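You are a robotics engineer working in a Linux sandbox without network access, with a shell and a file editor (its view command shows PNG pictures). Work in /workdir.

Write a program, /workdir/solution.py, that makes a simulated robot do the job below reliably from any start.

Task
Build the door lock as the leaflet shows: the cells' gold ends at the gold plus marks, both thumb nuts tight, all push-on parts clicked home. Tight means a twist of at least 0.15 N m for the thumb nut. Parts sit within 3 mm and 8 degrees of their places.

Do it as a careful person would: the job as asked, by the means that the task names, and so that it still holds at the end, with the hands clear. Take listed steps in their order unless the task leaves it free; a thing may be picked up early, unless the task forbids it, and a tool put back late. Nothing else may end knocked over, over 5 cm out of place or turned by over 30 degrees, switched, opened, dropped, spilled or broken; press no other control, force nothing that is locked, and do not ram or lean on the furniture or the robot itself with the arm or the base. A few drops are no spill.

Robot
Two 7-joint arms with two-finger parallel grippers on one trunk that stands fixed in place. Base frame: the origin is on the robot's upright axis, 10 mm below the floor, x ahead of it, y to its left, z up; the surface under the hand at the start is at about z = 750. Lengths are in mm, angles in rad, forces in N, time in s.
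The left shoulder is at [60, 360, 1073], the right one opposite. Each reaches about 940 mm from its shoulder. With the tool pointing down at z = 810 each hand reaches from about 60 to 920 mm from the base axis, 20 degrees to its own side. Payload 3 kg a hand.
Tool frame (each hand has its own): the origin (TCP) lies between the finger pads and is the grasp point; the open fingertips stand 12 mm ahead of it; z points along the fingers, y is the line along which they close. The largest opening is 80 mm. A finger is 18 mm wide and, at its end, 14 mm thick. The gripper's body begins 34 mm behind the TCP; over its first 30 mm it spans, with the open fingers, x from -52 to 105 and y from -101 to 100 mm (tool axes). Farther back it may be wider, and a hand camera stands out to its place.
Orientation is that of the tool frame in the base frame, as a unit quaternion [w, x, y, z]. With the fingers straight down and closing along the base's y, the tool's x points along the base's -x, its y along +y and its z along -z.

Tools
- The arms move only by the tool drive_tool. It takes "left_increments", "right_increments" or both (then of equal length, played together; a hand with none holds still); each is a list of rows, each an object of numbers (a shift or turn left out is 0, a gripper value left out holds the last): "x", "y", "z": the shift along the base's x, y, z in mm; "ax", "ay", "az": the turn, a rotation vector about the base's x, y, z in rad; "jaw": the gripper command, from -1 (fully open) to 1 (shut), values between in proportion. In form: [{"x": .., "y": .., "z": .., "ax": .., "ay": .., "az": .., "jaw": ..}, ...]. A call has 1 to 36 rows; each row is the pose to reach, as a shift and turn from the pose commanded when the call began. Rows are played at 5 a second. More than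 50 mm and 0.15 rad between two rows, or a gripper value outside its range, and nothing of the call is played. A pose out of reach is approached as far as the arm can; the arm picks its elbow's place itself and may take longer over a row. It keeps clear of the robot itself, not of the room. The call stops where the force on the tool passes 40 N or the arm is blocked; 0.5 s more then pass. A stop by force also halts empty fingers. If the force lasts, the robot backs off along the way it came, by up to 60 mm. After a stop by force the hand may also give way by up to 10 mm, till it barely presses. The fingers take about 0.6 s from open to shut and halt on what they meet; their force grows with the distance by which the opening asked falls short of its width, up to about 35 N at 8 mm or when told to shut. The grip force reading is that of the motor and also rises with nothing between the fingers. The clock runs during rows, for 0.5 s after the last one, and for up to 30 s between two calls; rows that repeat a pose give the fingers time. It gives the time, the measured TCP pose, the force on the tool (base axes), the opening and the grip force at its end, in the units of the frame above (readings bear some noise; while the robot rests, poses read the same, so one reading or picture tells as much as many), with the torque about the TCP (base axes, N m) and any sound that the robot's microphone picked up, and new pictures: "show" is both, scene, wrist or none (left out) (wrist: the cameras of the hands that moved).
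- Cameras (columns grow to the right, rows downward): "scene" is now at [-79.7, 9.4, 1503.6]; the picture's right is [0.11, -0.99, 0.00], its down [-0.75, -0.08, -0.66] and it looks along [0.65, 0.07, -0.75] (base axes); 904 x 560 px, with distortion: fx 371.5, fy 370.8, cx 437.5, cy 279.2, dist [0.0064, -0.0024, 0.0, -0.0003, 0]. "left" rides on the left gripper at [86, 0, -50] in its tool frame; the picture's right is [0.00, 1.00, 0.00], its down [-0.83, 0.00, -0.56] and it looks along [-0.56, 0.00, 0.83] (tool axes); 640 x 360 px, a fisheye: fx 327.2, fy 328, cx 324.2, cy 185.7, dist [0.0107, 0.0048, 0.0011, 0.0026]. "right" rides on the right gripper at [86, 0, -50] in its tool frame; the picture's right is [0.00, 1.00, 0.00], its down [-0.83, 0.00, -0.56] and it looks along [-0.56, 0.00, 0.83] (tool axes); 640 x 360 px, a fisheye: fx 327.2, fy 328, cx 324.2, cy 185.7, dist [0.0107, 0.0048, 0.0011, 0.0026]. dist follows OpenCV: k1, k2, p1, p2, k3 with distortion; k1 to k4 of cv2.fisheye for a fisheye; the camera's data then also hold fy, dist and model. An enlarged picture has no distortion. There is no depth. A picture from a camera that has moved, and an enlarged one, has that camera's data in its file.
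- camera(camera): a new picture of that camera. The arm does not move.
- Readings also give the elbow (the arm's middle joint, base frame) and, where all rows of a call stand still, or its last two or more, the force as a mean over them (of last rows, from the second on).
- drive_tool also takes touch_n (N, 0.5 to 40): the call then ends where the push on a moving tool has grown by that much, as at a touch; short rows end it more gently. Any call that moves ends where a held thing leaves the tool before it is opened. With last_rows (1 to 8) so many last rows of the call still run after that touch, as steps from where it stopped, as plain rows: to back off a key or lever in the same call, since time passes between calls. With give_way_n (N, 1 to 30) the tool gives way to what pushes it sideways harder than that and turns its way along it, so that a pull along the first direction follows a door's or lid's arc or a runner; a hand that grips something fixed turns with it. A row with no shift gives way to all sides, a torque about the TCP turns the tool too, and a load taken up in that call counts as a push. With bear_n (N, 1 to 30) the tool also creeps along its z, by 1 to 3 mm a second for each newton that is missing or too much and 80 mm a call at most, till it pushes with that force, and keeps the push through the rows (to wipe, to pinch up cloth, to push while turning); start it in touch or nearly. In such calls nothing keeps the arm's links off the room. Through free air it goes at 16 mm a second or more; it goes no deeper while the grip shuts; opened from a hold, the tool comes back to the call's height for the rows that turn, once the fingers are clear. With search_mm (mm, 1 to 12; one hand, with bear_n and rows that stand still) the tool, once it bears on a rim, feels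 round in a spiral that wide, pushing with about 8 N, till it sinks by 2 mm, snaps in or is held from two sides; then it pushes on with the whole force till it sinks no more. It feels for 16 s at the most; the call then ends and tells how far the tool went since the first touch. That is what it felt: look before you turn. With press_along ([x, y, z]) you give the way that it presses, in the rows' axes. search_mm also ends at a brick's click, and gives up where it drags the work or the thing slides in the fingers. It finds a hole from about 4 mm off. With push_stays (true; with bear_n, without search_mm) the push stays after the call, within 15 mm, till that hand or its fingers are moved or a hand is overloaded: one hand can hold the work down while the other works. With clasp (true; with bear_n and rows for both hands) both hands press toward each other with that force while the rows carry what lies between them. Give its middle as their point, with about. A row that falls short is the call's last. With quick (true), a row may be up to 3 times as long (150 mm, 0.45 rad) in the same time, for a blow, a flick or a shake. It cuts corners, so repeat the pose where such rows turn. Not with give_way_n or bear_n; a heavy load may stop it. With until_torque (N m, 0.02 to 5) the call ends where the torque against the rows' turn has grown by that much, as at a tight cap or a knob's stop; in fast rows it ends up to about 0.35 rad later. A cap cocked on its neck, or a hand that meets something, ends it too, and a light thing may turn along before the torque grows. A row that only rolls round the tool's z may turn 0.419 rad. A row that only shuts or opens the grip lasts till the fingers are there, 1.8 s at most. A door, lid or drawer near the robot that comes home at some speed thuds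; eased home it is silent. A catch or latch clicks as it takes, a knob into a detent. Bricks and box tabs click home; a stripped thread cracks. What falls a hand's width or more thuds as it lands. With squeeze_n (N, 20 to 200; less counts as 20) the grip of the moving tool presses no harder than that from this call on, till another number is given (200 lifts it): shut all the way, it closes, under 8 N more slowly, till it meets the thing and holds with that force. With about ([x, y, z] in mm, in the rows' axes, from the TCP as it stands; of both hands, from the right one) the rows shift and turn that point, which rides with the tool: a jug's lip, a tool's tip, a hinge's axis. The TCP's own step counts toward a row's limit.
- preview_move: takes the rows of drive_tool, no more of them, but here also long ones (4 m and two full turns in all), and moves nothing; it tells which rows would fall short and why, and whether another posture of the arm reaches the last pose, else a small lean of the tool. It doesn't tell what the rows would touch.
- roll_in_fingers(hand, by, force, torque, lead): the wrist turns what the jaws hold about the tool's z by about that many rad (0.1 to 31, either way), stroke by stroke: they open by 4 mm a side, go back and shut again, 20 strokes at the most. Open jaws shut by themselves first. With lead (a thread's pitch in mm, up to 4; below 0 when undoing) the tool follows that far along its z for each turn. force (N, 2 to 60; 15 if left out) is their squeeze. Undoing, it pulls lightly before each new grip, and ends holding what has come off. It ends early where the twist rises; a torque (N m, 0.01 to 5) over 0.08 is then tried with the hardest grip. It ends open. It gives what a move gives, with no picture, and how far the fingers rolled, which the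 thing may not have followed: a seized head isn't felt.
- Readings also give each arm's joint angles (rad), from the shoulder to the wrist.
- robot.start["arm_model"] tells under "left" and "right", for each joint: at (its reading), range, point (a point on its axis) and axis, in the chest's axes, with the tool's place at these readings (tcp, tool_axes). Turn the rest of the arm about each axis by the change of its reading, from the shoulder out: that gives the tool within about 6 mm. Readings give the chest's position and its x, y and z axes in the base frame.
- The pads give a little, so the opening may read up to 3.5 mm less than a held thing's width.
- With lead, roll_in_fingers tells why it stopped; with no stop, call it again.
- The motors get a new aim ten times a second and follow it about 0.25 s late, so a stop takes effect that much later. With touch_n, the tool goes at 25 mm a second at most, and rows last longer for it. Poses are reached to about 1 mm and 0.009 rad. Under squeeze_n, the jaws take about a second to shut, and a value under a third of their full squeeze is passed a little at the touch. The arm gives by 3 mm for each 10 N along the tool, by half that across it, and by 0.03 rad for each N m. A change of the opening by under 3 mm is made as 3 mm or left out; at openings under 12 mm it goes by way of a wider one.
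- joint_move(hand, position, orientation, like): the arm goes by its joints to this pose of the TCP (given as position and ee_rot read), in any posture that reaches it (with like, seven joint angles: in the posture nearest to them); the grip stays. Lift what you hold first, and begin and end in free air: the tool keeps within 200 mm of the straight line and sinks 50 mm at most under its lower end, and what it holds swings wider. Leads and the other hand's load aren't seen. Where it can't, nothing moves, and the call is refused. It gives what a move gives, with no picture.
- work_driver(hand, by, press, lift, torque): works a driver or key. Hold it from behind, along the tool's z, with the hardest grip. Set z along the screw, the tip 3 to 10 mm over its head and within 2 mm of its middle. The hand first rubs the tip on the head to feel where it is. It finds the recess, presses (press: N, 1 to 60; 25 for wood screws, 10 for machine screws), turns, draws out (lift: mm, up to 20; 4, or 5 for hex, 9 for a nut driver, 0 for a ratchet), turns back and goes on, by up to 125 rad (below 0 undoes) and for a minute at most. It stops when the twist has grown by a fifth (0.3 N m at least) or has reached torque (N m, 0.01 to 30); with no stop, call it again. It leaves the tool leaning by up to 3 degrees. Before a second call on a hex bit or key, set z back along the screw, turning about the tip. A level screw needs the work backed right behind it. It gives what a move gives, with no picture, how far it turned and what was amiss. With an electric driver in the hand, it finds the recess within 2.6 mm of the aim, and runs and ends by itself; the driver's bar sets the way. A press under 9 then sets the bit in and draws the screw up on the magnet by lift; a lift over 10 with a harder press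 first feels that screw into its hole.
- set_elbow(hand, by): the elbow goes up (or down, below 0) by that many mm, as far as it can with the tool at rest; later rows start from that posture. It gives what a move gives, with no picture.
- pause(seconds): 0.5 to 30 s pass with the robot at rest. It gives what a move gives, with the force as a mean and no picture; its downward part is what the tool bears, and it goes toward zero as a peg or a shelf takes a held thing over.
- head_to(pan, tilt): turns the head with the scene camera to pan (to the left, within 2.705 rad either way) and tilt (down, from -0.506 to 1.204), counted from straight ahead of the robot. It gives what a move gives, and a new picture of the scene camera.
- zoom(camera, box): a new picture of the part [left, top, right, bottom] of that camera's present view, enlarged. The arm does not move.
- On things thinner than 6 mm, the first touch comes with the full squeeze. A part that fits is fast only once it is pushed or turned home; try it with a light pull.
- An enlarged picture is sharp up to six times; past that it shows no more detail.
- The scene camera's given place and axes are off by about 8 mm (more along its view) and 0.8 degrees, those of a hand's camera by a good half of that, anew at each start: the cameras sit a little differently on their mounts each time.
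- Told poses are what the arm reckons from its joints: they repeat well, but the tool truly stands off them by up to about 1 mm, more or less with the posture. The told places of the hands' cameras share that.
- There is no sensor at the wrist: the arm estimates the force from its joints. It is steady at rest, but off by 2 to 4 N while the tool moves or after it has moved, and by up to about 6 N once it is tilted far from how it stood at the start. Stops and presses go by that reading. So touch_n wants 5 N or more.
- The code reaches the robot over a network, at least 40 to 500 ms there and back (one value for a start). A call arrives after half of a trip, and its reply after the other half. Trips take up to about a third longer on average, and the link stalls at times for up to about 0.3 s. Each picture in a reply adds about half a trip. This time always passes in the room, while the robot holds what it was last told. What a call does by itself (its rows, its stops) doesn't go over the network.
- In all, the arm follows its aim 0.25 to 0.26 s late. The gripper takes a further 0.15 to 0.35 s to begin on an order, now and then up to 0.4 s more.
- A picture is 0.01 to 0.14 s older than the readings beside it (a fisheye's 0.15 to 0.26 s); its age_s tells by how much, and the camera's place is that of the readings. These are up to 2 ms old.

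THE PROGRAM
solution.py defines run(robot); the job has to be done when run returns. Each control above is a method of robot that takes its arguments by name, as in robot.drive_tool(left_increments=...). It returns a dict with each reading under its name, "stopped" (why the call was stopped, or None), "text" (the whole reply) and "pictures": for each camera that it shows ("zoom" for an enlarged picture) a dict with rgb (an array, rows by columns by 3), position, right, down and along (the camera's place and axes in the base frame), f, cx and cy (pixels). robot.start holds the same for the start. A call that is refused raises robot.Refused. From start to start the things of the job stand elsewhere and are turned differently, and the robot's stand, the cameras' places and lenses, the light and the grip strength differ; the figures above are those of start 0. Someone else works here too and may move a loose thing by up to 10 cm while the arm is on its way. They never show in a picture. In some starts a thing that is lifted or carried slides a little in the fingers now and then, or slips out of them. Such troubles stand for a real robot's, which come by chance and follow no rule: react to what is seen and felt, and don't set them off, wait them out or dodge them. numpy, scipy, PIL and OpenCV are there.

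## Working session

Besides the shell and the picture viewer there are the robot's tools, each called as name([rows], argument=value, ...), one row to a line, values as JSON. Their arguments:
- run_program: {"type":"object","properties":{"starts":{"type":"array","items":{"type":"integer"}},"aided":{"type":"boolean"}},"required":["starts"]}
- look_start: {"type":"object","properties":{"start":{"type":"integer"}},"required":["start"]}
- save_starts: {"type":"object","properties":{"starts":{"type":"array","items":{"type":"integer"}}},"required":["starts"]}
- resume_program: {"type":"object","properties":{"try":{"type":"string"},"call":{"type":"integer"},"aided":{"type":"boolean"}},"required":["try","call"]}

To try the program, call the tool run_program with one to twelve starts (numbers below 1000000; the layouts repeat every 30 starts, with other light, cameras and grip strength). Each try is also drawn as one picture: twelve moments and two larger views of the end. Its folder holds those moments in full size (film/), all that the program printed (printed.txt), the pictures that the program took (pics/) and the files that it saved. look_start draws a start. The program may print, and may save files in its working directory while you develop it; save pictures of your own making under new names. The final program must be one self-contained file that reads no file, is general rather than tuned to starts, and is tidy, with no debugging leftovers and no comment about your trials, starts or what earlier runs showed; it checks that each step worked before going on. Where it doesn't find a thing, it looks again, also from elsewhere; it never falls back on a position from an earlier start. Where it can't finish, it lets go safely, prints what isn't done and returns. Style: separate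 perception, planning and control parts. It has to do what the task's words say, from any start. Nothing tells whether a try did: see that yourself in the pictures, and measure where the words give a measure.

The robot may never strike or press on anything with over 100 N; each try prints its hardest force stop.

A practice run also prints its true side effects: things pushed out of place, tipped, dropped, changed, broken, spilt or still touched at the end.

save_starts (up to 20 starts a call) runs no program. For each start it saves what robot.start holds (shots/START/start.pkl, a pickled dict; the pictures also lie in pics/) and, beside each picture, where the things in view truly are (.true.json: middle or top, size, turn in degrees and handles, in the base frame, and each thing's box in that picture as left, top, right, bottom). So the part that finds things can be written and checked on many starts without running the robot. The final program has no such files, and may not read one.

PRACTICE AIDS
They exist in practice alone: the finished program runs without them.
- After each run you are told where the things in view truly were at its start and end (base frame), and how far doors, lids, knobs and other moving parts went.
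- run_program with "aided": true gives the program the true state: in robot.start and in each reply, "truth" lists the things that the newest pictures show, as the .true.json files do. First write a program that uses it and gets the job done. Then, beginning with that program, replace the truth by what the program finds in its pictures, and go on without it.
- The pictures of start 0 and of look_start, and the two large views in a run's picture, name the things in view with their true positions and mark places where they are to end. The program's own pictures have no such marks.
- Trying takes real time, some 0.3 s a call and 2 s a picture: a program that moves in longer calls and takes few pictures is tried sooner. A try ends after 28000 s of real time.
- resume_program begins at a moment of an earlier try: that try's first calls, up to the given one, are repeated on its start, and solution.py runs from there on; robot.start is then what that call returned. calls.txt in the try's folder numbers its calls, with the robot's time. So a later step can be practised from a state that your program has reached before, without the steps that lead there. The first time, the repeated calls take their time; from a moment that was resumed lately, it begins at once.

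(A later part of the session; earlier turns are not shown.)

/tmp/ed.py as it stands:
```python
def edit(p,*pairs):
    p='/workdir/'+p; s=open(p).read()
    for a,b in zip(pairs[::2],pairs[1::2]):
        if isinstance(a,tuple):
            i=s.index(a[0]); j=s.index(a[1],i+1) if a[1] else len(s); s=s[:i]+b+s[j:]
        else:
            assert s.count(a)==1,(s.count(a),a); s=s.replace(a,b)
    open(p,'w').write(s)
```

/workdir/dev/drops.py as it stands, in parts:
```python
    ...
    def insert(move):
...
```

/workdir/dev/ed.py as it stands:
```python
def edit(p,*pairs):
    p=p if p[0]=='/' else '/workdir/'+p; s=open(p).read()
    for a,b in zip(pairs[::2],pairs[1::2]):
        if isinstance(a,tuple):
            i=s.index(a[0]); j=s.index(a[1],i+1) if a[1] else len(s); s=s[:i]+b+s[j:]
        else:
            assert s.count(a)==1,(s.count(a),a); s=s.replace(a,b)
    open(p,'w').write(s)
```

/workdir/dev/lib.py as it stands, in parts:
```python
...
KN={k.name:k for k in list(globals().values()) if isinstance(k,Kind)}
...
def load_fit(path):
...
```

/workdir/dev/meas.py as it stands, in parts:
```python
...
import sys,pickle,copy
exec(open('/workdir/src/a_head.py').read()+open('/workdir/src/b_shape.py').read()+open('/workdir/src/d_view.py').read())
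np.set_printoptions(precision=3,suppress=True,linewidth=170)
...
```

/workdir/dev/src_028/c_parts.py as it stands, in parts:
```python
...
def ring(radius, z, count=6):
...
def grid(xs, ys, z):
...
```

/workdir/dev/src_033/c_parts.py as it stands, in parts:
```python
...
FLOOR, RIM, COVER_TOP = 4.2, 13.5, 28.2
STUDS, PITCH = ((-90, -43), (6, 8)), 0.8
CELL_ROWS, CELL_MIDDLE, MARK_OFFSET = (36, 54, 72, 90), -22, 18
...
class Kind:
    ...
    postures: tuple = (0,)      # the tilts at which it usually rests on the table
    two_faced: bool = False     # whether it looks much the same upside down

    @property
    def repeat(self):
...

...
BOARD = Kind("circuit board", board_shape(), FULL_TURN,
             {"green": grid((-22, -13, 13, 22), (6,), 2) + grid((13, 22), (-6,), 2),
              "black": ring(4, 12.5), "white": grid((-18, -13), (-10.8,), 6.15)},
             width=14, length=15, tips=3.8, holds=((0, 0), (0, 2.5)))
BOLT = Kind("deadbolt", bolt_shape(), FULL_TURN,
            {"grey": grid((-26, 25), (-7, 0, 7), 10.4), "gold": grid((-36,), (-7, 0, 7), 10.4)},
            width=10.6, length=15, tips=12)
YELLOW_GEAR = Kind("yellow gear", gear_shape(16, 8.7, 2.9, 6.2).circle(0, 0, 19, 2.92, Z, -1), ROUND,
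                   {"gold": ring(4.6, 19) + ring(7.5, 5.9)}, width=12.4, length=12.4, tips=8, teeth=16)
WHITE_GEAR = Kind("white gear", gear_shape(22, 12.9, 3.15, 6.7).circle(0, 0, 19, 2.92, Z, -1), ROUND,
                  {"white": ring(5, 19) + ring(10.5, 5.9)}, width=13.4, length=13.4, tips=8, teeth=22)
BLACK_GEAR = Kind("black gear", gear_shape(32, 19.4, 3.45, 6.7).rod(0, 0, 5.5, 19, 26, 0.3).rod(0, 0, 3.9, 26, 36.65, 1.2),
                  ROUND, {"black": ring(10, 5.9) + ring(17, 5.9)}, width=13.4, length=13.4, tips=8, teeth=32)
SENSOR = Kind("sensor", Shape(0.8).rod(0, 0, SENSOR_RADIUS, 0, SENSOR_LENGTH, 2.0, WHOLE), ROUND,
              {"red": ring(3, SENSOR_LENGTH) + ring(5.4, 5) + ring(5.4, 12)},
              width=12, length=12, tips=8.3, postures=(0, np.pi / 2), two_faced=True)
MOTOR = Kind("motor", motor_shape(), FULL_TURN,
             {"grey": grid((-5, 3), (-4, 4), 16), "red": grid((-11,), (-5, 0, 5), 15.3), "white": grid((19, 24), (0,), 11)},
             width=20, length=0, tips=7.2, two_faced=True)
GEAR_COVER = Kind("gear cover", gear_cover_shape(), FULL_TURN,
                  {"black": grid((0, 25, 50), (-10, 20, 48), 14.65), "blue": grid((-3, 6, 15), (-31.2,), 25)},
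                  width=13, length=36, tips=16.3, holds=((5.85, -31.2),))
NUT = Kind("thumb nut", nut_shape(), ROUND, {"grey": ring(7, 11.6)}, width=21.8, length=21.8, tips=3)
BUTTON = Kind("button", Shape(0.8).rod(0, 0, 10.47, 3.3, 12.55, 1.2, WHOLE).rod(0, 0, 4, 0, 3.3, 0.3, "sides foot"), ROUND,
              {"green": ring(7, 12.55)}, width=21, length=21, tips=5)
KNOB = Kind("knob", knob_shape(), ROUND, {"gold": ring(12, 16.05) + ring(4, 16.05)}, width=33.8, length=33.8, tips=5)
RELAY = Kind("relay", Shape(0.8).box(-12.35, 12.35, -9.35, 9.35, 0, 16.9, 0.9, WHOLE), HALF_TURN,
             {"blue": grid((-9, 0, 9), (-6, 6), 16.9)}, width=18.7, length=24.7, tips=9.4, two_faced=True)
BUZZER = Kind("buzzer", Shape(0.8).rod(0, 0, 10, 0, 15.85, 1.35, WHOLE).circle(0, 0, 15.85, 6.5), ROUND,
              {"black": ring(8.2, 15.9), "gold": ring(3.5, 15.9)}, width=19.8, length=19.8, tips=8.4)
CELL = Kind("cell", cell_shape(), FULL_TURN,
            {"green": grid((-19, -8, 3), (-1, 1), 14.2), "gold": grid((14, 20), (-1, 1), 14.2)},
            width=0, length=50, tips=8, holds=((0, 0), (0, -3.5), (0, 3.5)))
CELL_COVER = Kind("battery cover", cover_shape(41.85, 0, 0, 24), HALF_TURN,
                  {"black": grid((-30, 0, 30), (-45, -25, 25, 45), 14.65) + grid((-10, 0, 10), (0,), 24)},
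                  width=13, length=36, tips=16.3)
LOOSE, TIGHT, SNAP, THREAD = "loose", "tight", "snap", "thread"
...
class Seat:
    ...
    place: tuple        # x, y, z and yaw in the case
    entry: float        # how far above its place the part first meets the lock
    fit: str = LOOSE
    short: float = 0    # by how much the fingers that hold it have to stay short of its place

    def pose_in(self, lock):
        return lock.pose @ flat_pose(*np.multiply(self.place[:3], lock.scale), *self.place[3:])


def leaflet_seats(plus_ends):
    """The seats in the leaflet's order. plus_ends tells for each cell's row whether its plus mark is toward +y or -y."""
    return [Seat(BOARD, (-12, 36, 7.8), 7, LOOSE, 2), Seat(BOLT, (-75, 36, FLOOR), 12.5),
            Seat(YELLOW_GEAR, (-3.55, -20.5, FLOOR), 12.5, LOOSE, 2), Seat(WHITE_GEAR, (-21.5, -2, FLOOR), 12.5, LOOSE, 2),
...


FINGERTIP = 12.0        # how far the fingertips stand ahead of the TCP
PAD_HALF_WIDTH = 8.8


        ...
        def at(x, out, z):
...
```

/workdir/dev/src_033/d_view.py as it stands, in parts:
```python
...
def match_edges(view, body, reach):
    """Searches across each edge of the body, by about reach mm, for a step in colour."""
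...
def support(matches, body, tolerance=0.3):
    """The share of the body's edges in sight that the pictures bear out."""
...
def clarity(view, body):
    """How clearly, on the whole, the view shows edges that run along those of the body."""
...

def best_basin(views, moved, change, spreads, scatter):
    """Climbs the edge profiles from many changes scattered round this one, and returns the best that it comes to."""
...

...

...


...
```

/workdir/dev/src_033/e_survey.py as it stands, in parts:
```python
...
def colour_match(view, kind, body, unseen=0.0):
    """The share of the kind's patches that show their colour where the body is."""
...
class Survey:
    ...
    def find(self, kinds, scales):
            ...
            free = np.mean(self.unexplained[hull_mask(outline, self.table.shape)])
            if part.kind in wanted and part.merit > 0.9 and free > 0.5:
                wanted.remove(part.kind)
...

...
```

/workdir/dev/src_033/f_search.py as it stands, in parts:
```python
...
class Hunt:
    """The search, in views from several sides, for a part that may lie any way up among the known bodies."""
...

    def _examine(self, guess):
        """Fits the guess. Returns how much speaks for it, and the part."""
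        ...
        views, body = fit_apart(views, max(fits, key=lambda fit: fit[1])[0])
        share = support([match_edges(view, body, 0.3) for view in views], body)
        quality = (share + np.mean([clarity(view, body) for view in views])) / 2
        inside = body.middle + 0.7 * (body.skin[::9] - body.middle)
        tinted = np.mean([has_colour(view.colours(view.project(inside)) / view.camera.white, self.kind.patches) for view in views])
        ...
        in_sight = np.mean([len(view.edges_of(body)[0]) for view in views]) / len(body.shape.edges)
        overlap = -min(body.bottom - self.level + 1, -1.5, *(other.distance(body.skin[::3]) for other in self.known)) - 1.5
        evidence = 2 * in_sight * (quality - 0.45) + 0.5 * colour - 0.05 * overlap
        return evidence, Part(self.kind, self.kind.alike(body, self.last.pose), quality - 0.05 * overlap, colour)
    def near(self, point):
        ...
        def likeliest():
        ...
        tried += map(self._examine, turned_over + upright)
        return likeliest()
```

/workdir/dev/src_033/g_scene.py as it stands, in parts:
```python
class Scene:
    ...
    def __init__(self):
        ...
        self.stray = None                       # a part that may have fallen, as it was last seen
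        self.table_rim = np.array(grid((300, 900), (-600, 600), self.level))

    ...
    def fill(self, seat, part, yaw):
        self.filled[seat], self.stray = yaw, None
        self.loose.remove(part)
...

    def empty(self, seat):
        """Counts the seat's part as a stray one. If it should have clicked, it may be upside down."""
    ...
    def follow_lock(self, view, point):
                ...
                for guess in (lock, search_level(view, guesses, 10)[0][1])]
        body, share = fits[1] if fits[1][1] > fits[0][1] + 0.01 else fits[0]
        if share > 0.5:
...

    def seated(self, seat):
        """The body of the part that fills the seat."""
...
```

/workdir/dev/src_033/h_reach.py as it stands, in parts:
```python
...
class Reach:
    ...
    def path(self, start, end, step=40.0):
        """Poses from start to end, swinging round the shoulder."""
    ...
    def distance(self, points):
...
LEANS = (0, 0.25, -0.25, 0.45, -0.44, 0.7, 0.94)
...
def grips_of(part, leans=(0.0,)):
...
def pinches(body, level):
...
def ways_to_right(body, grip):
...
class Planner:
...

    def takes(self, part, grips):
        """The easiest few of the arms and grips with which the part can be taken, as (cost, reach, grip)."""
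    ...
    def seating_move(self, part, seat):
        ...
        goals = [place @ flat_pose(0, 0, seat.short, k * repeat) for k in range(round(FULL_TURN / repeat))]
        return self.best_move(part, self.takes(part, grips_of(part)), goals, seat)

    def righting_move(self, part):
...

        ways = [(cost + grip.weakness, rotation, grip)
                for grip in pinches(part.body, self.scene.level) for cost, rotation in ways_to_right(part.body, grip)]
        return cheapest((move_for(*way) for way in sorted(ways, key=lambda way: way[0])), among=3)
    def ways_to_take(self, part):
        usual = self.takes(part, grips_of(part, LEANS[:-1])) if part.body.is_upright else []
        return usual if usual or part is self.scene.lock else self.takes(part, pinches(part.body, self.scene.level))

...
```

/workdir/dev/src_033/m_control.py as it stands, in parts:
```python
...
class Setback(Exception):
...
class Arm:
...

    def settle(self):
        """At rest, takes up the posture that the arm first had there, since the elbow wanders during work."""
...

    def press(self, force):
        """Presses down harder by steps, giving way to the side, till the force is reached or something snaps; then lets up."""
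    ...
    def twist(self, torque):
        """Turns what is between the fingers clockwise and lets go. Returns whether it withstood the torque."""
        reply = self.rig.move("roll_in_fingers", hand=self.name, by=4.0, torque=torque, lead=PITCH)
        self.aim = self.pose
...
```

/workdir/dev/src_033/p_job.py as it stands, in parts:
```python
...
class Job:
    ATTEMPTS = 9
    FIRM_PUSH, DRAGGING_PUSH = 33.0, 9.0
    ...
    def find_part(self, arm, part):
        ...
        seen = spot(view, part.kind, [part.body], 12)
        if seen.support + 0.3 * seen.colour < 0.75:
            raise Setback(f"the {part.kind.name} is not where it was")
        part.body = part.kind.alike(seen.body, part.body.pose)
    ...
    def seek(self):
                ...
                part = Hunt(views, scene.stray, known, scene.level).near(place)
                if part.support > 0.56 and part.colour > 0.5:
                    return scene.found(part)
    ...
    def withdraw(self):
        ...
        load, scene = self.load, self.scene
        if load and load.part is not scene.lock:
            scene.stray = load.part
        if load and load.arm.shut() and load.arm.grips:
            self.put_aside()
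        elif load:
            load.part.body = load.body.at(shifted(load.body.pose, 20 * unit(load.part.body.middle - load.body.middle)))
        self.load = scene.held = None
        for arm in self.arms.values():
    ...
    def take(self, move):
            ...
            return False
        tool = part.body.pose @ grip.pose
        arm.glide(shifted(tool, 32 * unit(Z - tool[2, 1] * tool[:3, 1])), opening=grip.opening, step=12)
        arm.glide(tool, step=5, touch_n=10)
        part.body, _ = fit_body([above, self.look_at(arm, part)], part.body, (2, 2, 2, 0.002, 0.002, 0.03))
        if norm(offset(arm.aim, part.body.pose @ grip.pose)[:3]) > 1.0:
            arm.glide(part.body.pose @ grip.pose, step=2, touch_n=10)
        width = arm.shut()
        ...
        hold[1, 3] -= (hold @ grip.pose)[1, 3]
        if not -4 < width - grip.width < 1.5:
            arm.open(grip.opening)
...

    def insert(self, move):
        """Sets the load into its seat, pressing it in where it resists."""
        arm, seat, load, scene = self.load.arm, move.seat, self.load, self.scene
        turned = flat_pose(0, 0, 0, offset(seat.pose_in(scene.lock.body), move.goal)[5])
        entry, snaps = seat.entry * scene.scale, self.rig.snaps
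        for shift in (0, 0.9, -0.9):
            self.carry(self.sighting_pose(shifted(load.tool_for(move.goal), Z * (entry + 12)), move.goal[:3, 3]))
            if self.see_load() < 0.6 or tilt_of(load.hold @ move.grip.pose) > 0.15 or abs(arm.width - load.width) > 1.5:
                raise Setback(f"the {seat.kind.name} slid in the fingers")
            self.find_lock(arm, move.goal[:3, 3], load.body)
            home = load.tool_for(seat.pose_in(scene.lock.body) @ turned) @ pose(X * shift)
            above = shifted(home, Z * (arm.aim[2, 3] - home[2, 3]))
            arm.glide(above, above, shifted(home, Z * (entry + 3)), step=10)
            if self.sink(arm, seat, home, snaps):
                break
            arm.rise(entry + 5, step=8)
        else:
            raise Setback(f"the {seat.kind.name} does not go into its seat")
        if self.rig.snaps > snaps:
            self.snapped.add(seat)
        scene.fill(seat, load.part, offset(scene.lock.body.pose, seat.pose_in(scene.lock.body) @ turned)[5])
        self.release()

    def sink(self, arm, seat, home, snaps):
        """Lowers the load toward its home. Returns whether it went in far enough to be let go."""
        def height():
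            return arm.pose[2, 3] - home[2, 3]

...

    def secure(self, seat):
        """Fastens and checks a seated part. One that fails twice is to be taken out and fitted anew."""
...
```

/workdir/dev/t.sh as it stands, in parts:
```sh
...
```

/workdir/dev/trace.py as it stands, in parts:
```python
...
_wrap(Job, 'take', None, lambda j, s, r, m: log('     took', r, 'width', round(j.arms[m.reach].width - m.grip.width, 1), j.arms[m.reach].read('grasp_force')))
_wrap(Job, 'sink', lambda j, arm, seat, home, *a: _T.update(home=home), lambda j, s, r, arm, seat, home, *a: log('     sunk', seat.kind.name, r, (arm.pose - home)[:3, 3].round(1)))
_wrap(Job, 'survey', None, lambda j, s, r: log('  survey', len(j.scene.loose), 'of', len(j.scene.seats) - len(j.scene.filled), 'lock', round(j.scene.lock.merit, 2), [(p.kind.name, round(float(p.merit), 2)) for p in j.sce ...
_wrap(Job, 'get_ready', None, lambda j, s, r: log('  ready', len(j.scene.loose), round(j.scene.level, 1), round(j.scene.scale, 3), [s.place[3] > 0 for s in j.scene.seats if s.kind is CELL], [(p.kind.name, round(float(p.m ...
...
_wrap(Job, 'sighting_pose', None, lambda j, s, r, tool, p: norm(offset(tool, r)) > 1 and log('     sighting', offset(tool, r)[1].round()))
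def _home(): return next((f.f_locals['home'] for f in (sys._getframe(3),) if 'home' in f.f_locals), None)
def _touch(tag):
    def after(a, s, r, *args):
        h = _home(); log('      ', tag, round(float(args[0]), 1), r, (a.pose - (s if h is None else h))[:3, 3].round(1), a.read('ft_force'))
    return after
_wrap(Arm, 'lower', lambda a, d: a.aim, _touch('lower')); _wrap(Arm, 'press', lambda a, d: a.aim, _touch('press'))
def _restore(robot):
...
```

```bash
cd /workdir && cat > /tmp/st.py <<'E'
import sys,re,glob,collections,numpy as np
S=collections.defaultdict(list); M=collections.defaultdict(list); H=collections.defaultdict(list); I=collections.defaultdict(list); L=collections.defaultdict(list)
for f in sorted(sum((glob.glob(f'/workdir/runs/{r}_start*/trace.txt') for r in sys.argv[1:]),[])):
    tri=[]
    for l in open(f):
        if m:=re.search(r'spot (.*?) \[.*sup (\S+) col (\S+)',l): S[m[1]].append((float(m[2]),float(m[3])))
        if ' ready ' in l or ' survey ' in l:
            for k,v in re.findall(r"\('(.*?)', (\S+?)\)",l): M[k].append(float(v))
        if m:=re.search(r'hunt (.*?) \[.*sup (\S+) col (\S+)',l): H[m[1]].append((float(m[2]),float(m[3])))
        if m:=re.search(r'inspect (.*?) \[.*sup (\S+)',l): I[m[1]].append(float(m[2]))
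        if m:=re.search(r'see_load (.*?) \[.*sup (\S+)',l):
            tri.append(float(m[2]))
            if len(tri)==3: L[m[1]].append(max(tri)); tri=[]
for k in S: print(k,len(S[k]),'spot',sorted(S[k])[:3],'med',np.median(S[k],0)[0].round(2),'| merit',sorted(M[k])[:4],'| insp',sorted(I[k])[:3],'| load',sorted(L[k])[:3])
E
python3 /tmp/st.py 031 033; grep -h " hunt " runs/033_start1[23][0-79]/trace.txt | cut -d' ' -f5- | sed 's/\[[^]]*\] [0-9]*s at//' | cut -c1-90
```

```text
case 18 spot [(0.65, 1.0), (0.7, 1.0), (0.7, 1.0)] med 0.78 | merit [] | insp [] | load []
circuit board 26 spot [(0.65, 1.0), (0.71, 1.0), (0.73, 1.0)] med 0.8 | merit [] | insp [0.65, 0.71, 0.72] | load [0.59, 0.64, 0.7]
deadbolt 27 spot [(0.7, 1.0), (0.77, 1.0), (0.78, 0.92)] med 0.94 | merit [] | insp [0.79, 0.85, 0.85] | load [0.86, 0.88, 0.88]
yellow gear 36 spot [(0.87, 1.0), (0.87, 1.0), (0.87, 1.0)] med 0.89 | merit [0.92, 0.95, 0.98] | insp [0.49, 0.63, 0.85] | load [0.5, 0.86, 0.89]
white gear 31 spot [(0.01, 1.0), (0.84, 1.0), (0.85, 1.0)] med 0.87 | merit [] | insp [0.77, 0.79, 0.8] | load [0.9, 0.9, 0.9]
black gear 28 spot [(0.8, 1.0), (0.81, 1.0), (0.82, 1.0)] med 0.84 | merit [] | insp [0.74, 0.75, 0.76] | load [0.67, 0.71, 0.71]
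sensor 96 spot [(0.02, 0.0), (0.58, 0.93), (0.73, 0.86)] med 0.99 | merit [1.2, 1.23, 1.24, 1.27] | insp [0.85, 0.86, 0.86] | load [0.84, 0.84, 0.85]
motor 26 spot [(0.16, 0.33), (0.78, 1.0), (0.82, 1.0)] med 0.84 | merit [] | insp [0.84, 0.85, 0.86] | load [0.85, 0.86, 0.86]
gear cover 44 spot [(0.14, 0.5), (0.14, 0.5), (0.26, 0.5)] med 0.88 | merit [] | insp [0.77, 0.78, 0.8] | load [0.77, 0.78, 0.8]
thumb nut 51 spot [(0.01, 1.0), (0.1, 0.67), (0.41, 0.5)] med 0.98 | merit [0.97, 1.0, 1.03, 1.08] | insp [0.78, 0.79, 0.8] | load [0.64, 0.65, 0.67]
button 29 spot [(0.31, 0.0), (0.58, 1.0), (0.92, 1.0)] med 0.96 | merit [1.29] | insp [0.88, 0.89, 0.89] | load [0.43, 0.45, 0.48]
knob 23 spot [(0.79, 1.0), (0.8, 0.5), (0.8, 1.0)] med 0.87 | merit [] | insp [0.78, 0.8, 0.81] | load [0.97, 0.98, 0.98]
relay 33 spot [(0.04, 0.0), (0.85, 1.0), (0.85, 1.0)] med 0.95 | merit [] | insp [0.72, 0.75, 0.78] | load [0.61, 0.9, 0.9]
buzzer 26 spot [(0.9, 0.75), (0.92, 1.0), (0.93, 1.0)] med 0.96 | merit [] | insp [0.87, 0.88, 0.89] | load [0.85, 0.85, 0.87]
cell 91 spot [(0.76, 1.0), (0.79, 1.0), (0.81, 1.0)] med 0.96 | merit [1.24] | insp [0.62, 0.68, 0.73] | load [0.79, 0.82, 0.85]
battery cover 39 spot [(0.2, 0.6), (0.29, 0.4), (0.79, 1.0)] med 0.89 | merit [] | insp [0.77, 0.82, 0.86] | load [0.75, 0.75, 0.82]
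hunt white gear  [672. 247.  10.] tilt 0.00 sup 0.71 col 0.98
hunt button  [683. -41.   5.] tilt 0.01 sup 0.81 col 1.00
hunt yellow gear  [654. 294.   8.] tilt 0.00 sup 0.72 col 0.99
hunt button  [566. -99.   6.] tilt 0.02 sup 0.79 col 0.98
hunt black gear  [671. 170.  17.] tilt 0.00 sup 0.65 col 1.00
hunt motor  [581. 200.   7.] tilt 0.02 sup 0.65 col 0.97
hunt circuit board  [421.  42.   6.] tilt 0.02 sup 0.72 col 0.96
hunt battery cover  [620.  60.  11.] tilt 0.00 sup 0.70 col 0.75
hunt battery cover  [620.  60.  11.] tilt 0.00 sup 0.72 col 0.72
hunt battery cover  [621.  60.  11.] tilt 0.00 sup 0.72 col 0.76
hunt battery cover  [620.  60.  11.] tilt 0.00 sup 0.72 col 0.78
hunt battery cover  [620.  60.  11.] tilt 0.00 sup 0.72 col 0.74
hunt battery cover  [620.  59.  11.] tilt 0.00 sup 0.72 col 0.75
hunt battery cover  [618.  59.  11.] tilt 0.00 sup 0.72 col 0.78
hunt battery cover  [619.  59.  10.] tilt 0.00 sup 0.71 col 0.94
hunt sensor  [365. 214.   7.] tilt 0.01 sup 0.86 col 1.00
hunt relay  [602. -19.   8.] tilt 1.58 sup 0.82 col 0.96
hunt battery cover  [441.   2.  12.] tilt 0.01 sup 0.77 col 0.88
hunt battery cover  [ 601. -339.   12.] tilt 0.00 sup 0.75 col 0.64
hunt yellow gear  [547.  70.   8.] tilt 1.88 sup 0.72 col 0.93
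hunt yellow gear  [548.  70.   8.] tilt 1.88 sup 0.72 col 0.96
hunt yellow gear  [548.  70.   8.] tilt 1.89 sup 0.71 col 0.95
hunt yellow gear  [547.  70.   8.] tilt 1.88 sup 0.71 col 0.95
hunt yellow gear  [547.  70.   8.] tilt 1.88 sup 0.71 col 0.96
hunt yellow gear  [547.  71.   8.] tilt 1.89 sup 0.72 col 0.95
hunt yellow gear  [547.  71.   8.] tilt 1.88 sup 0.72 col 0.96
hunt yellow gear  [547.  72.   8.] tilt 1.88 sup 0.73 col 0.96
hunt yellow gear  [551. 281.   9.] tilt 0.00 sup 0.72 col 0.97
```

```bash
cd /workdir && cat > /tmp/ic.py <<'E'
import sys,glob,re,collections; sys.path.insert(0,'/workdir/dev')
from lib import *
S=collections.defaultdict(list)
for f in sorted(glob.glob('/workdir/runs/03[13]_start*/fits/*inspect.pkl')):
    V,a,b,D=load_fit(f); S[D['name']].append(round(float(colour_match(V[0],KN[D['name']],b)),2))
for k in S: print(k,len(S[k]),sorted(S[k])[:7])
E
OMP_NUM_THREADS=1 python3 /tmp/ic.py; cat dev/drops.py
```

```text
circuit board 24 [0.71, 0.92, 0.93, 1.0, 1.0, 1.0, 1.0]
deadbolt 24 [0.67, 0.75, 0.83, 0.83, 0.83, 0.83, 0.83]
yellow gear 24 [1.0, 1.0, 1.0, 1.0, 1.0, 1.0, 1.0]
white gear 23 [0.82, 0.9, 0.91, 0.91, 0.91, 1.0, 1.0]
black gear 23 [0.7, 0.9, 1.0, 1.0, 1.0, 1.0, 1.0]
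sensor 22 [0.75, 0.75, 0.83, 0.86, 0.86, 0.92, 0.92]
motor 22 [1.0, 1.0, 1.0, 1.0, 1.0, 1.0, 1.0]
gear cover 21 [0.71, 0.71, 0.79, 0.79, 0.86, 0.89, 0.89]
thumb nut 42 [0.83, 1.0, 1.0, 1.0, 1.0, 1.0, 1.0]
button 21 [0.83, 0.83, 0.83, 0.83, 0.83, 0.83, 0.83]
knob 24 [0.17, 0.25, 0.33, 0.58, 0.67, 0.83, 0.92]
relay 21 [1.0, 1.0, 1.0, 1.0, 1.0, 1.0, 1.0]
buzzer 21 [0.58, 0.92, 0.92, 1.0, 1.0, 1.0, 1.0]
cell 84 [0.67, 0.67, 0.67, 0.67, 0.75, 0.75, 0.75]
battery cover 20 [0.53, 0.6, 0.67, 0.87, 0.87, 0.87, 0.87]


def HOOK(j):
    """dev only: lets some parts go on their way, to practise the recovery"""
    start = int(os.getcwd().split('start')[-1].split('_')[0]); rng = np.random.default_rng(start); done = set(); ins = j.insert
    def insert(move):
        k = j.scene.seats.index(move.seat); arm = j.load.arm
        if k % 6 != start % 6 or k in done: return ins(move)
        done.add(k); lock = j.scene.lock.body; big = move.part.body.radius > 50
        p = lock.to_world((rng.uniform(-115, 115), rng.uniform(-65, 65), 0)); tool = j.load.tool_for(move.goal)
        tool = shifted(tool, (p - j.load.body.at(tool @ j.load.hold).middle) * (1, 1, 0) + Z * 10); lean = nudged(tool, np.r_[0, 0, 0, 0, rng.choice([0, 0.9]) * (not big), 0])
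        j.carry(lean if arm.reach.allows(lean, 10) else tool); log('   LET GO', move.part.kind.name, j.load.body.middle.round()); arm.open(arm.width + 8); arm.shut()
        raise Setback('dev drop')
    j.insert = insert
```

```bash
cd /workdir
cat > /tmp/e1.py <<'E'
import sys; sys.path.insert(0,'/workdir/dev')
from ed import edit
edit('src/c_parts.py',
'''    two_faced: bool = False     # whether it looks much the same upside down
''','''    two_faced: bool = False     # whether it looks much the same upside down
    shiny: bool = False         # whether it mirrors what is round it, so that its colour tells little
''',
'''{"grey": ring(7, 11.6)}, width=21.8, length=21.8, tips=3)''','''{"grey": ring(7, 11.6)}, width=21.8, length=21.8, tips=3, shiny=True)''',
('''    entry: float  ''','''    def pose_in'''),'''    entry: float        # how far above its place the part first meets the lock
    inside: float       # how near to its place it comes without force once it has found the way in
    fit: str = LOOSE
    short: float = 0    # by how much the fingers that hold it have to stay short of its place
    swerve: float = 0   # by how much, along the case's x, it has to keep off a higher neighbour on its way down

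''',
('''    return [Seat(BOARD''','''

FINGERTIP'''),'''    return [Seat(BOARD, (-12, 36, 7.8), 7, 2.5, short=2),
            Seat(BOLT, (-75, 36, FLOOR), 12.5, 2.5),
            Seat(YELLOW_GEAR, (-3.55, -20.5, FLOOR), 12.5, 2.5, short=2),
            Seat(WHITE_GEAR, (-21.5, -2, FLOOR), 12.5, 2.5, short=2),
            Seat(BLACK_GEAR, (-58, -2, FLOOR), 12.5, 2.5, short=2),
            Seat(SENSOR, (-64.1, -42.2, FLOOR), 5, 3.2, SNAP, short=2.5),
            Seat(MOTOR, (-28, -40.75, FLOOR), 6.5, 5.2, SNAP, short=3.5),
            Seat(GEAR_COVER, (-42.5, 0, 14.2), 16, 2.5),
            *(Seat(NUT, (*stud, 29.9), 9, 7, THREAD) for stud in STUDS),
            Seat(BUTTON, (-12, 36, 25.3), 4, 3, SNAP),
            Seat(KNOB, (-58, -2, 30.3), 11, 5, SNAP),
            Seat(RELAY, (80.1, 33, FLOOR), 5.5, 4.2, SNAP, short=2.5),
            Seat(BUZZER, (41.9, 32.6, FLOOR), 4.5, 3.2, SNAP, short=2.5),
            *(Seat(CELL, (x, CELL_MIDDLE, FLOOR, end * np.pi / 2), 11, 8.3, TIGHT, short=4)
              for x, end in zip(CELL_ROWS, plus_ends)),
            Seat(CELL_COVER, (63, 0, 14), 7, 4, SNAP, swerve=2.5)]
''')
edit('src/d_view.py','''def best_basin(''','''def likeness(views, body):
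    """How well the views bear out the body's edges, both by where they run and by how clear they are."""
    share = support([match_edges(view, body, 0.3) for view in views], body)
    return (share + np.mean([clarity(view, body) for view in views])) / 2


def best_basin(''')
edit('src/e_survey.py','part.merit > 0.9 and','part.merit > (1.24 if part.kind.shiny else 0.9) and')
edit('src/f_search.py',
'''        share = support([match_edges(view, body, 0.3) for view in views], body)
        quality = (share + np.mean([clarity(view, body) for view in views])) / 2
''','''        quality, overlap = likeness(views, body), self._overlap(body)
''',
('''        overlap = -min(''','''        evidence = '''),'',
'''    def _examine(''','''    def _overlap(self, body):
        """How much deeper than the fits' errors allow the body reaches into the table, the case's floor or a known body."""
        below = np.array([(*body.middle[:2], self.level + FLOOR / 2)])
        ground = self.level + FLOOR * any(other.distance(below) < 0 for other in self.known)
        return max(0, ground - body.bottom - 2.5, *(-other.distance(body.skin[::3]) - 1.5 for other in self.known))

    def _examine(''',
'''        return likeliest()''','''        return likeliest()

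    @staticmethod
    def convinces(part):
        return part.support > 0.62 if part.kind.shiny else part.support > 0.56 and part.colour > 0.5''')
edit('src/g_scene.py',
('''        body, share = fits[1] if''','''    def seated'''),'''        body = fits[1][0] if fits[1][1] > fits[0][1] + 0.01 else fits[0][0]
        if likeness([view], body) < 0.43:
            return False
        lock = body.at(flat_pose(*body.position, yaw_of(body.pose)))
        self.lock.body = lock.at(shifted(lock.pose, point - lock.to_world(body.to_own(point))))
        return True

''',
'''        self.table_rim = np.array(grid(''','''        self.tried = []                         # the tool's poses in the grips since a seat was last filled
        self.table_rim = np.array(grid(''',
'self.filled[seat], self.stray = yaw, None','self.filled[seat], self.stray, self.tried = yaw, None, []')
edit('src/h_reach.py',
'''    def takes(self, part, grips):''','''    def discounted(self, part, grips):
        """The grips, each taken as weaker for every time that one much like it has been tried in vain."""
        def failures(grip):
            misses = [offset(tool, part.body.pose @ grip.pose) for tool in self.scene.tried]
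            return sum(norm(miss[:3]) < 4 and norm(miss[3:]) < 0.2 for miss in misses)

        return [replace(grip, weakness=grip.weakness + 3 * failures(grip)) for grip in grips]

    def takes(self, part, grips):''',
'self.takes(part, grips_of(part)), goals','self.takes(part, self.discounted(part, grips_of(part))), goals',
'''        ways = [(cost + grip.weakness, rotation, grip)
                for grip in pinches(part.body, self.scene.level) for cost, rotation in ways_to_right(part.body, grip)]''',
'''        grips = self.discounted(part, pinches(part.body, self.scene.level))
        ways = [(cost + grip.weakness, rotation, grip) for grip in grips for cost, rotation in ways_to_right(part.body, grip)]''',
'''        usual = self.takes(part, grips_of(part, LEANS[:-1])) if part.body.is_upright else []
        return usual if usual or part is self.scene.lock else self.takes(part, pinches(part.body, self.scene.level))''',
'''        usual = self.takes(part, self.discounted(part, grips_of(part, LEANS[:-1]))) if part.body.is_upright else []
        if usual or part is self.scene.lock:
            return usual
        return self.takes(part, self.discounted(part, pinches(part.body, self.scene.level)))''')
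edit('src/m_control.py',
'''    def settle(self):''','''    def approach(self, tool, step):
        """Moves to the pose with care. A touch just short of it counts as arrival."""
        try:
            self.glide(tool, step=step, touch_n=10)
        except Setback:
            if norm(offset(self.pose, tool)[:3]) > 3:
                raise

    def settle(self):''',
'''    def press(self, force):''','''    def feel_round(self):
        """Bears lightly on the rim that it has met, and feels round for the way in."""
        self._drive([np.zeros(6)] * 3, bear_n=7, search_mm=3)
        self.aim = self.pose

    def press(self, force):''',
'by=4.0, torque=torque','by=4.0, force=60, torque=torque')
edit('src/p_job.py','ATTEMPTS = 9','ATTEMPTS = 12',
'''        if seen.support + 0.3 * seen.colour < 0.75:
''','''        if seen.support < 0.55:
            self.scene.lose(part)
''',
'''                if part.support > 0.56 and part.colour > 0.5:''','''                if Hunt.convinces(part):''',
'''        if load and load.part is not scene.lock:
            scene.stray = load.part
''','''        if load:
            scene.lose(load.part)
''',
'''        tool = part.body.pose @ grip.pose
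        arm.glide(shifted''','''        tool = part.body.pose @ grip.pose
        self.scene.tried.append(tool)
        arm.glide(shifted''',
'arm.glide(tool, step=5, touch_n=10)','arm.approach(tool, step=5)',
'arm.glide(part.body.pose @ grip.pose, step=2, touch_n=10)','arm.approach(part.body.pose @ grip.pose, step=2)',
'if not -4 < width - grip.width < 1.5:','if not 0.72 * grip.width - 1 < width < grip.width + 1.5:',
('''    def insert(self''','''    def secure('''),'''    def insert(self, move):
        """Sets the load into its seat, and presses it home if the fingers have room for that."""
        arm, seat, load, scene = self.load.arm, move.seat, self.load, self.scene
        turned = flat_pose(0, 0, 0, offset(seat.pose_in(scene.lock.body), move.goal)[5])
        entry, snaps = seat.entry * scene.scale, self.rig.snaps
        for _ in range(2):
            self.carry(self.sighting_pose(shifted(load.tool_for(move.goal), Z * (entry + 12)), move.goal[:3, 3]))
            if self.see_load() < 0.56 or tilt_of(load.hold @ move.grip.pose) > 0.15 or abs(arm.width - load.width) > 1.5:
                raise Setback(f"the {seat.kind.name} slid in the fingers")
            self.find_lock(arm, move.goal[:3, 3], load.body)
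            home = load.tool_for(seat.pose_in(scene.lock.body) @ turned)
            beside = shifted(home, seat.swerve * scene.lock.body.pose[:3, 0])
            above = shifted(beside, Z * (arm.aim[2, 3] - home[2, 3]))
            arm.glide(above, above, shifted(beside, Z * (entry + 3)), shifted(home, Z * (entry + 3)), step=10)
            if arm.sink(home[2, 3], seat.inside * scene.scale):
                break
            arm.rise(entry + 5, step=8)
        else:
            raise Setback(f"the {seat.kind.name} does not go into its seat")
        if seat.fit == SNAP and not seat.short and self.rig.snaps == snaps:
            arm.press(self.FIRM_PUSH)
        if self.rig.snaps > snaps:
            self.snapped.add(seat)
        scene.fill(seat, load.part, offset(scene.lock.body.pose, seat.pose_in(scene.lock.body) @ turned)[5])
        self.release()

''')
edit('src/m_control.py','''    def press(self, force):''','''    def sink(self, level, slack):
        """Lowers the tool toward the level, feeling for the way if need be. Returns whether it came within slack of it."""
        for attempt in range(3):
            if attempt:
                self.feel_round()
            self.lower(self.pose[2, 3] - level + 3)
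            if self.pose[2, 3] - level < slack:
                return True
        return False

    def press(self, force):''')
edit('dev/trace.py',("_wrap(Job, 'sink'","_wrap(Job, 'survey'"),'''def _home():
    f = sys._getframe(1)
    while f and 'home' not in f.f_locals: f = f.f_back
    return f and f.f_locals['home']
_wrap(Arm, 'sink', lambda a, *_: log('       over', (a.pose - _home())[:3, 3].round(1)), lambda a, s, r, *_: log('     sunk', _T['job'].load.part.kind.name, r, (a.pose - _home())[:3, 3].round(1)))
''',("def _home(): return next","def _touch"),'',
"_wrap(Arm, 'lower',","_wrap(Arm, 'feel_round', None, lambda a, s, r: log('       feel 0 None', (a.pose - _home())[:3, 3].round(1), a.read('ft_force'), [l for l in a.rig.reading['text'].splitlines() if 'first touch' in l or 'search' in l][:1]))\n_wrap(Arm, 'lower',")
E
python3 /tmp/e1.py && cat > dev/miss.py <<'E'


def HOOK(j):
    """dev only: aims each first insertion off its seat"""
    rng = np.random.default_rng(int(os.getcwd().split('start')[-1].split('_')[0])); sink = Arm.sink; done = set()
    def off(arm, level, slack):
        if len(j.scene.filled) not in done:
            done.add(len(j.scene.filled)); arm.glide(shifted(arm.aim, 1.8 * direction(rng.uniform(0, 7))))
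        return sink(arm, level, slack)
    Arm.sink = off
E
cat dev/mk.sh; dev/mk.sh trace miss; python3 -m pyflakes solution.py 2>/dev/null | head; python3 -c "import ast;ast.parse(open('/workdir/solution.py').read())"; ls runs/033_start126/state; grep "== [89]" runs/033_start126/trace.txt
```

```text
#!/bin/bash
# mk.sh [devfile...] : solution.py = src + dev files
cd /workdir; cat src/*.py > solution.py; for f in "$@"; do cat dev/$f.py >> solution.py; done
1009.pkl
101.pkl
1044.pkl
1079.pkl
118.pkl
137.pkl
182.pkl
211.pkl
229.pkl
26.pkl
340.pkl
357.pkl
543.pkl
566.pkl
592.pkl
624.pkl
63.pkl
653.pkl
686.pkl
718.pkl
751.pkl
785.pkl
82.pkl
832.pkl
868.pkl
903.pkl
938.pkl
974.pkl
#229 437s == 8 thumb nut real 554
#340 605s == 9 thumb nut real 780
#357 631s == 9 thumb nut real 813
```

```bash
cd /workdir && python3 - <<'E'
import sys; sys.path.insert(0,'/workdir/dev')
from ed import edit
edit('src/g_scene.py','''    def empty(self, seat):''','''    def lose(self, part):
        """Notes that the part may have fallen or been moved. The lock is large enough to be found in any survey."""
        if part is not self.lock:
            self.stray = part

    def empty(self, seat):''')
E
dev/mk.sh trace; echo "STOP=10" >> solution.py; echo /workdir/runs/033_start126/state/357.pkl > dev/resume.txt
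```

```text
(no output)
```

resume_program(try="033_start126", call=357)

```text
start 126: the program ran to its end; ended at 800 s after 106 calls; force stops 0; side effects: none; picture: runs/034_start126/film.png
truly, at the start (base frame, mm): door lock case middle [781.0, 172.0, 756.0], turned 163.0 degrees; steel deadbolt middle [800.0, 519.0, 746.0], turned 40.0 degrees; black spindle gear middle [590.0, -46.0, 755.0], turned -96.0 degrees; white drive gear middle [506.0, 133.0, 745.0], turned -170.0 degrees; yellow worm gear middle [608.0, 432.0, 745.0], turned 147.0 degrees; green circuit board middle [664.0, 617.0, 742.0], turned -116.0 degrees; gear cover middle [792.0, 379.0, 749.0], turned -58.0 degrees; penlight cell middle [753.0, -54.0, 746.0], turned -81.0 degrees; penlight cell middle [758.0, -86.0, 746.0], turned -81.0 degrees; penlight cell middle [763.0, -119.0, 746.0], turned -81.0 degrees; penlight cell middle [768.0, -152.0, 746.0], turned -81.0 degrees; small motor middle [629.0, 363.0, 743.0], turned 1.0 degrees; red heat sensor middle [500.0, 242.0, 742.0], turned -97.0 degrees; thumb nut middle [799.0, 13.0, 742.0], turned 120.0 degrees; thumb nut middle [685.0, -53.0, 742.0], turned 158.0 degrees; bronze knob middle [568.0, 122.0, 744.0], turned -112.0 degrees
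truly, at the end (base frame, mm): door lock case middle [456.0, -57.0, 756.0], turned 103.0 degrees; steel deadbolt middle [438.0, -147.0, 751.0], turned 103.0 degrees; black spindle gear middle [471.0, -116.0, 760.0], turned -116.0 degrees; white drive gear middle [462.0, -79.0, 751.0], turned -142.0 degrees; yellow worm gear middle [478.0, -56.0, 751.0], turned 114.0 degrees; green circuit board middle [422.0, -77.0, 751.0], turned 103.0 degrees; gear cover middle [466.0, -101.0, 764.0], turned 102.0 degrees; penlight cell middle [753.0, -54.0, 746.0], turned -81.0 degrees; penlight cell middle [758.0, -86.0, 746.0], turned -81.0 degrees; penlight cell middle [763.0, -119.0, 746.0], turned -81.0 degrees; penlight cell middle [768.0, -152.0, 746.0], turned -81.0 degrees; small motor middle [502.0, -68.0, 749.0], turned 103.0 degrees; red heat sensor middle [514.0, -113.0, 750.0], turned -25.0 degrees; thumb nut middle [521.0, -140.0, 773.0], turned -59.0 degrees; thumb nut middle [446.0, -53.0, 773.0], turned -32.0 degrees; bronze knob middle [568.0, 122.0, 744.0], turned -112.0 degrees
#463 The door lock is built.
```

```bash
cd /workdir && dev/t.sh 034_start126 357 470 | tail -22; dev/mk.sh trace miss
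```

```text
#366 646s      took True width -0.9 26.9
#370 654s        over [ 0.7  0.  13. ]
#371 657s        lower 16.0 True [0.4 0.5 3.9] [-1.5  1.4  0.6]
#371 657s      sunk thumb nut True [0.4 0.5 3.9]
#379 668s      tighten thumb nut [ 0.1 -0.3  0.4] [2 1 0] sup 0.93
#386 678s      tighten thumb nut [-0.  -0.4 -0.7] [ 0 -1  0] sup 0.73
#393 687s      tighten thumb nut [-0.5  0.4 -0.8] [0 3 0] sup 0.69
#400 697s      tighten thumb nut [ 0.7  0.1 -0.1] [ 2 -1  0] sup 0.9
#407 707s      tighten thumb nut [-0.4  0.1 -0.9] [0 1 0] sup 0.83
#414 718s      tighten thumb nut [-0.4 -0.4 -0.4] [-1  2  0] sup 0.75
#421 728s      tighten thumb nut [ 0.6  0.  -0.5] [0 0 0] sup 0.8
#428 737s      tighten thumb nut [-0.5  0.1 -0.7] [0 0 0] sup 0.84
#435 748s      tighten thumb nut [-0.1 -0.4 -0.3] [-1 -1  0] sup 0.72
#442 758s      tighten thumb nut [-0.8  0.3 -0.9] [ 0 -1  0] sup 0.67
#449 767s      tighten thumb nut [0.2 0.5 0.2] [0 3 0] sup 0.66
#456 777s      tighten thumb nut [ 0.6 -0.2  0.8] [0 0 0] sup 0.66
#458 778s    ! roll_in_fingers stopped: the twist at the wrist rose to the torque asked for
#458 790s      twist True the twist at the wrist rose to the torque asked for 0.035 2 [ 1.02  0.56 -0.18  2.13  0.22  0.46  1.12]
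#461 792s      inspect thumb nut [-0.1 -0.4 -0.1] [2 0 0] sup 0.93
#463 800s The door lock is built.
#463 800s end real 756
```

run_program(starts=[12,13])

```text
start 12: the program ran to its end; ended at 1540 s after 803 calls; force stops 0; side effects: none; picture: runs/035_start12/film.png
truly, at the start (base frame, mm): door lock case middle [660.0, -58.0, 762.0], turned -88.0 degrees; steel deadbolt middle [530.0, -129.0, 752.0], turned 117.0 degrees; black spindle gear middle [812.0, -64.0, 761.0], turned -166.0 degrees; white drive gear middle [828.0, 8.0, 752.0], turned 65.0 degrees; yellow worm gear middle [626.0, 185.0, 752.0], turned 163.0 degrees; green circuit board middle [652.0, 416.0, 749.0], turned -80.0 degrees; gear cover middle [459.0, 57.0, 755.0], turned -14.0 degrees; penlight cell middle [642.0, -237.0, 753.0], turned -92.0 degrees; penlight cell middle [641.0, -272.0, 753.0], turned -92.0 degrees; penlight cell middle [640.0, -307.0, 753.0], turned -92.0 degrees; penlight cell middle [638.0, -341.0, 753.0], turned -92.0 degrees; small motor middle [741.0, 82.0, 750.0], turned 41.0 degrees; red heat sensor middle [477.0, 241.0, 748.0], turned 6.0 degrees; thumb nut middle [568.0, -67.0, 748.0], turned 88.0 degrees; thumb nut middle [444.0, -173.0, 748.0], turned -96.0 degrees; bronze knob middle [649.0, -486.0, 751.0], turned 2.0 degrees
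truly, at the end (base frame, mm): door lock case middle [633.0, 59.0, 762.0], turned -68.0 degrees; steel deadbolt middle [636.0, 145.0, 757.0], turned -68.0 degrees; black spindle gear middle [609.0, 111.0, 765.0], turned -165.0 degrees; white drive gear middle [623.0, 78.0, 757.0], turned 96.0 degrees; yellow worm gear middle [613.0, 55.0, 757.0], turned 146.0 degrees; green circuit board middle [661.0, 83.0, 757.0], turned -67.0 degrees; gear cover middle [617.0, 98.0, 769.0], turned -68.0 degrees; penlight cell middle [627.0, 19.0, 754.0], turned -67.0 degrees; penlight cell middle [640.0, -14.0, 754.0], turned -67.0 degrees; penlight cell middle [647.0, -30.0, 754.0], turned 112.0 degrees; penlight cell middle [633.0, 3.0, 754.0], turned 112.0 degrees; small motor middle [589.0, 62.0, 755.0], turned -69.0 degrees; red heat sensor middle [571.0, 102.0, 756.0], turned -127.0 degrees; thumb nut middle [560.0, 125.0, 778.0], turned 40.0 degrees; thumb nut middle [642.0, 57.0, 778.0], turned -126.0 degrees; bronze knob middle [609.0, 111.0, 781.0], turned 54.0 degrees
#803 The door lock is built.

start 13: the program ran to its end; ended at 1442 s after 825 calls; force stops 1, the hardest at 43 N; side effects: none; picture: runs/035_start13/film.png
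truly, at the start (base frame, mm): door lock case middle [466.0, 85.0, 755.0], turned 60.0 degrees; steel deadbolt middle [416.0, 266.0, 745.0], turned -19.0 degrees; black spindle gear middle [808.0, 28.0, 753.0], turned -114.0 degrees; white drive gear middle [678.0, 138.0, 745.0], turned -60.0 degrees; yellow worm gear middle [781.0, 95.0, 745.0], turned -73.0 degrees; green circuit board middle [682.0, 536.0, 742.0], turned 29.0 degrees; gear cover middle [718.0, 250.0, 748.0], turned -167.0 degrees; penlight cell middle [683.0, -151.0, 747.0], turned -77.0 degrees; penlight cell middle [691.0, -184.0, 747.0], turned -77.0 degrees; penlight cell middle [699.0, -216.0, 747.0], turned -77.0 degrees; penlight cell middle [707.0, -249.0, 747.0], turned -77.0 degrees; small motor middle [667.0, -9.0, 743.0], turned 141.0 degrees; red heat sensor middle [603.0, 181.0, 741.0], turned 0.0 degrees; thumb nut middle [586.0, -115.0, 741.0], turned 130.0 degrees; thumb nut middle [634.0, -79.0, 741.0], turned -96.0 degrees; bronze knob middle [617.0, -340.0, 744.0], turned 66.0 degrees
truly, at the end (base frame, mm): door lock case middle [459.0, 86.0, 755.0], turned 64.0 degrees; steel deadbolt middle [395.0, 33.0, 750.0], turned 64.0 degrees; black spindle gear middle [436.0, 37.0, 758.0], turned -122.0 degrees; white drive gear middle [451.0, 67.0, 749.0], turned -101.0 degrees; yellow worm gear middle [475.0, 74.0, 749.0], turned 166.0 degrees; green circuit board middle [424.0, 91.0, 750.0], turned 64.0 degrees; gear cover middle [441.0, 50.0, 762.0], turned 64.0 degrees; penlight cell middle [516.0, 153.0, 747.0], turned -116.0 degrees; penlight cell middle [507.0, 138.0, 747.0], turned 64.0 degrees; penlight cell middle [500.0, 122.0, 747.0], turned -117.0 degrees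; penlight cell middle [493.0, 107.0, 747.0], turned 63.0 degrees; small motor middle [485.0, 52.0, 748.0], turned 64.0 degrees; red heat sensor middle [467.0, 14.0, 749.0], turned -53.0 degrees; thumb nut middle [455.0, 95.0, 770.0], turned -177.0 degrees; thumb nut middle [457.0, -8.0, 770.0], turned -40.0 degrees; bronze knob middle [436.0, 37.0, 773.0], turned 144.0 degrees
#825 The door lock is built.
```

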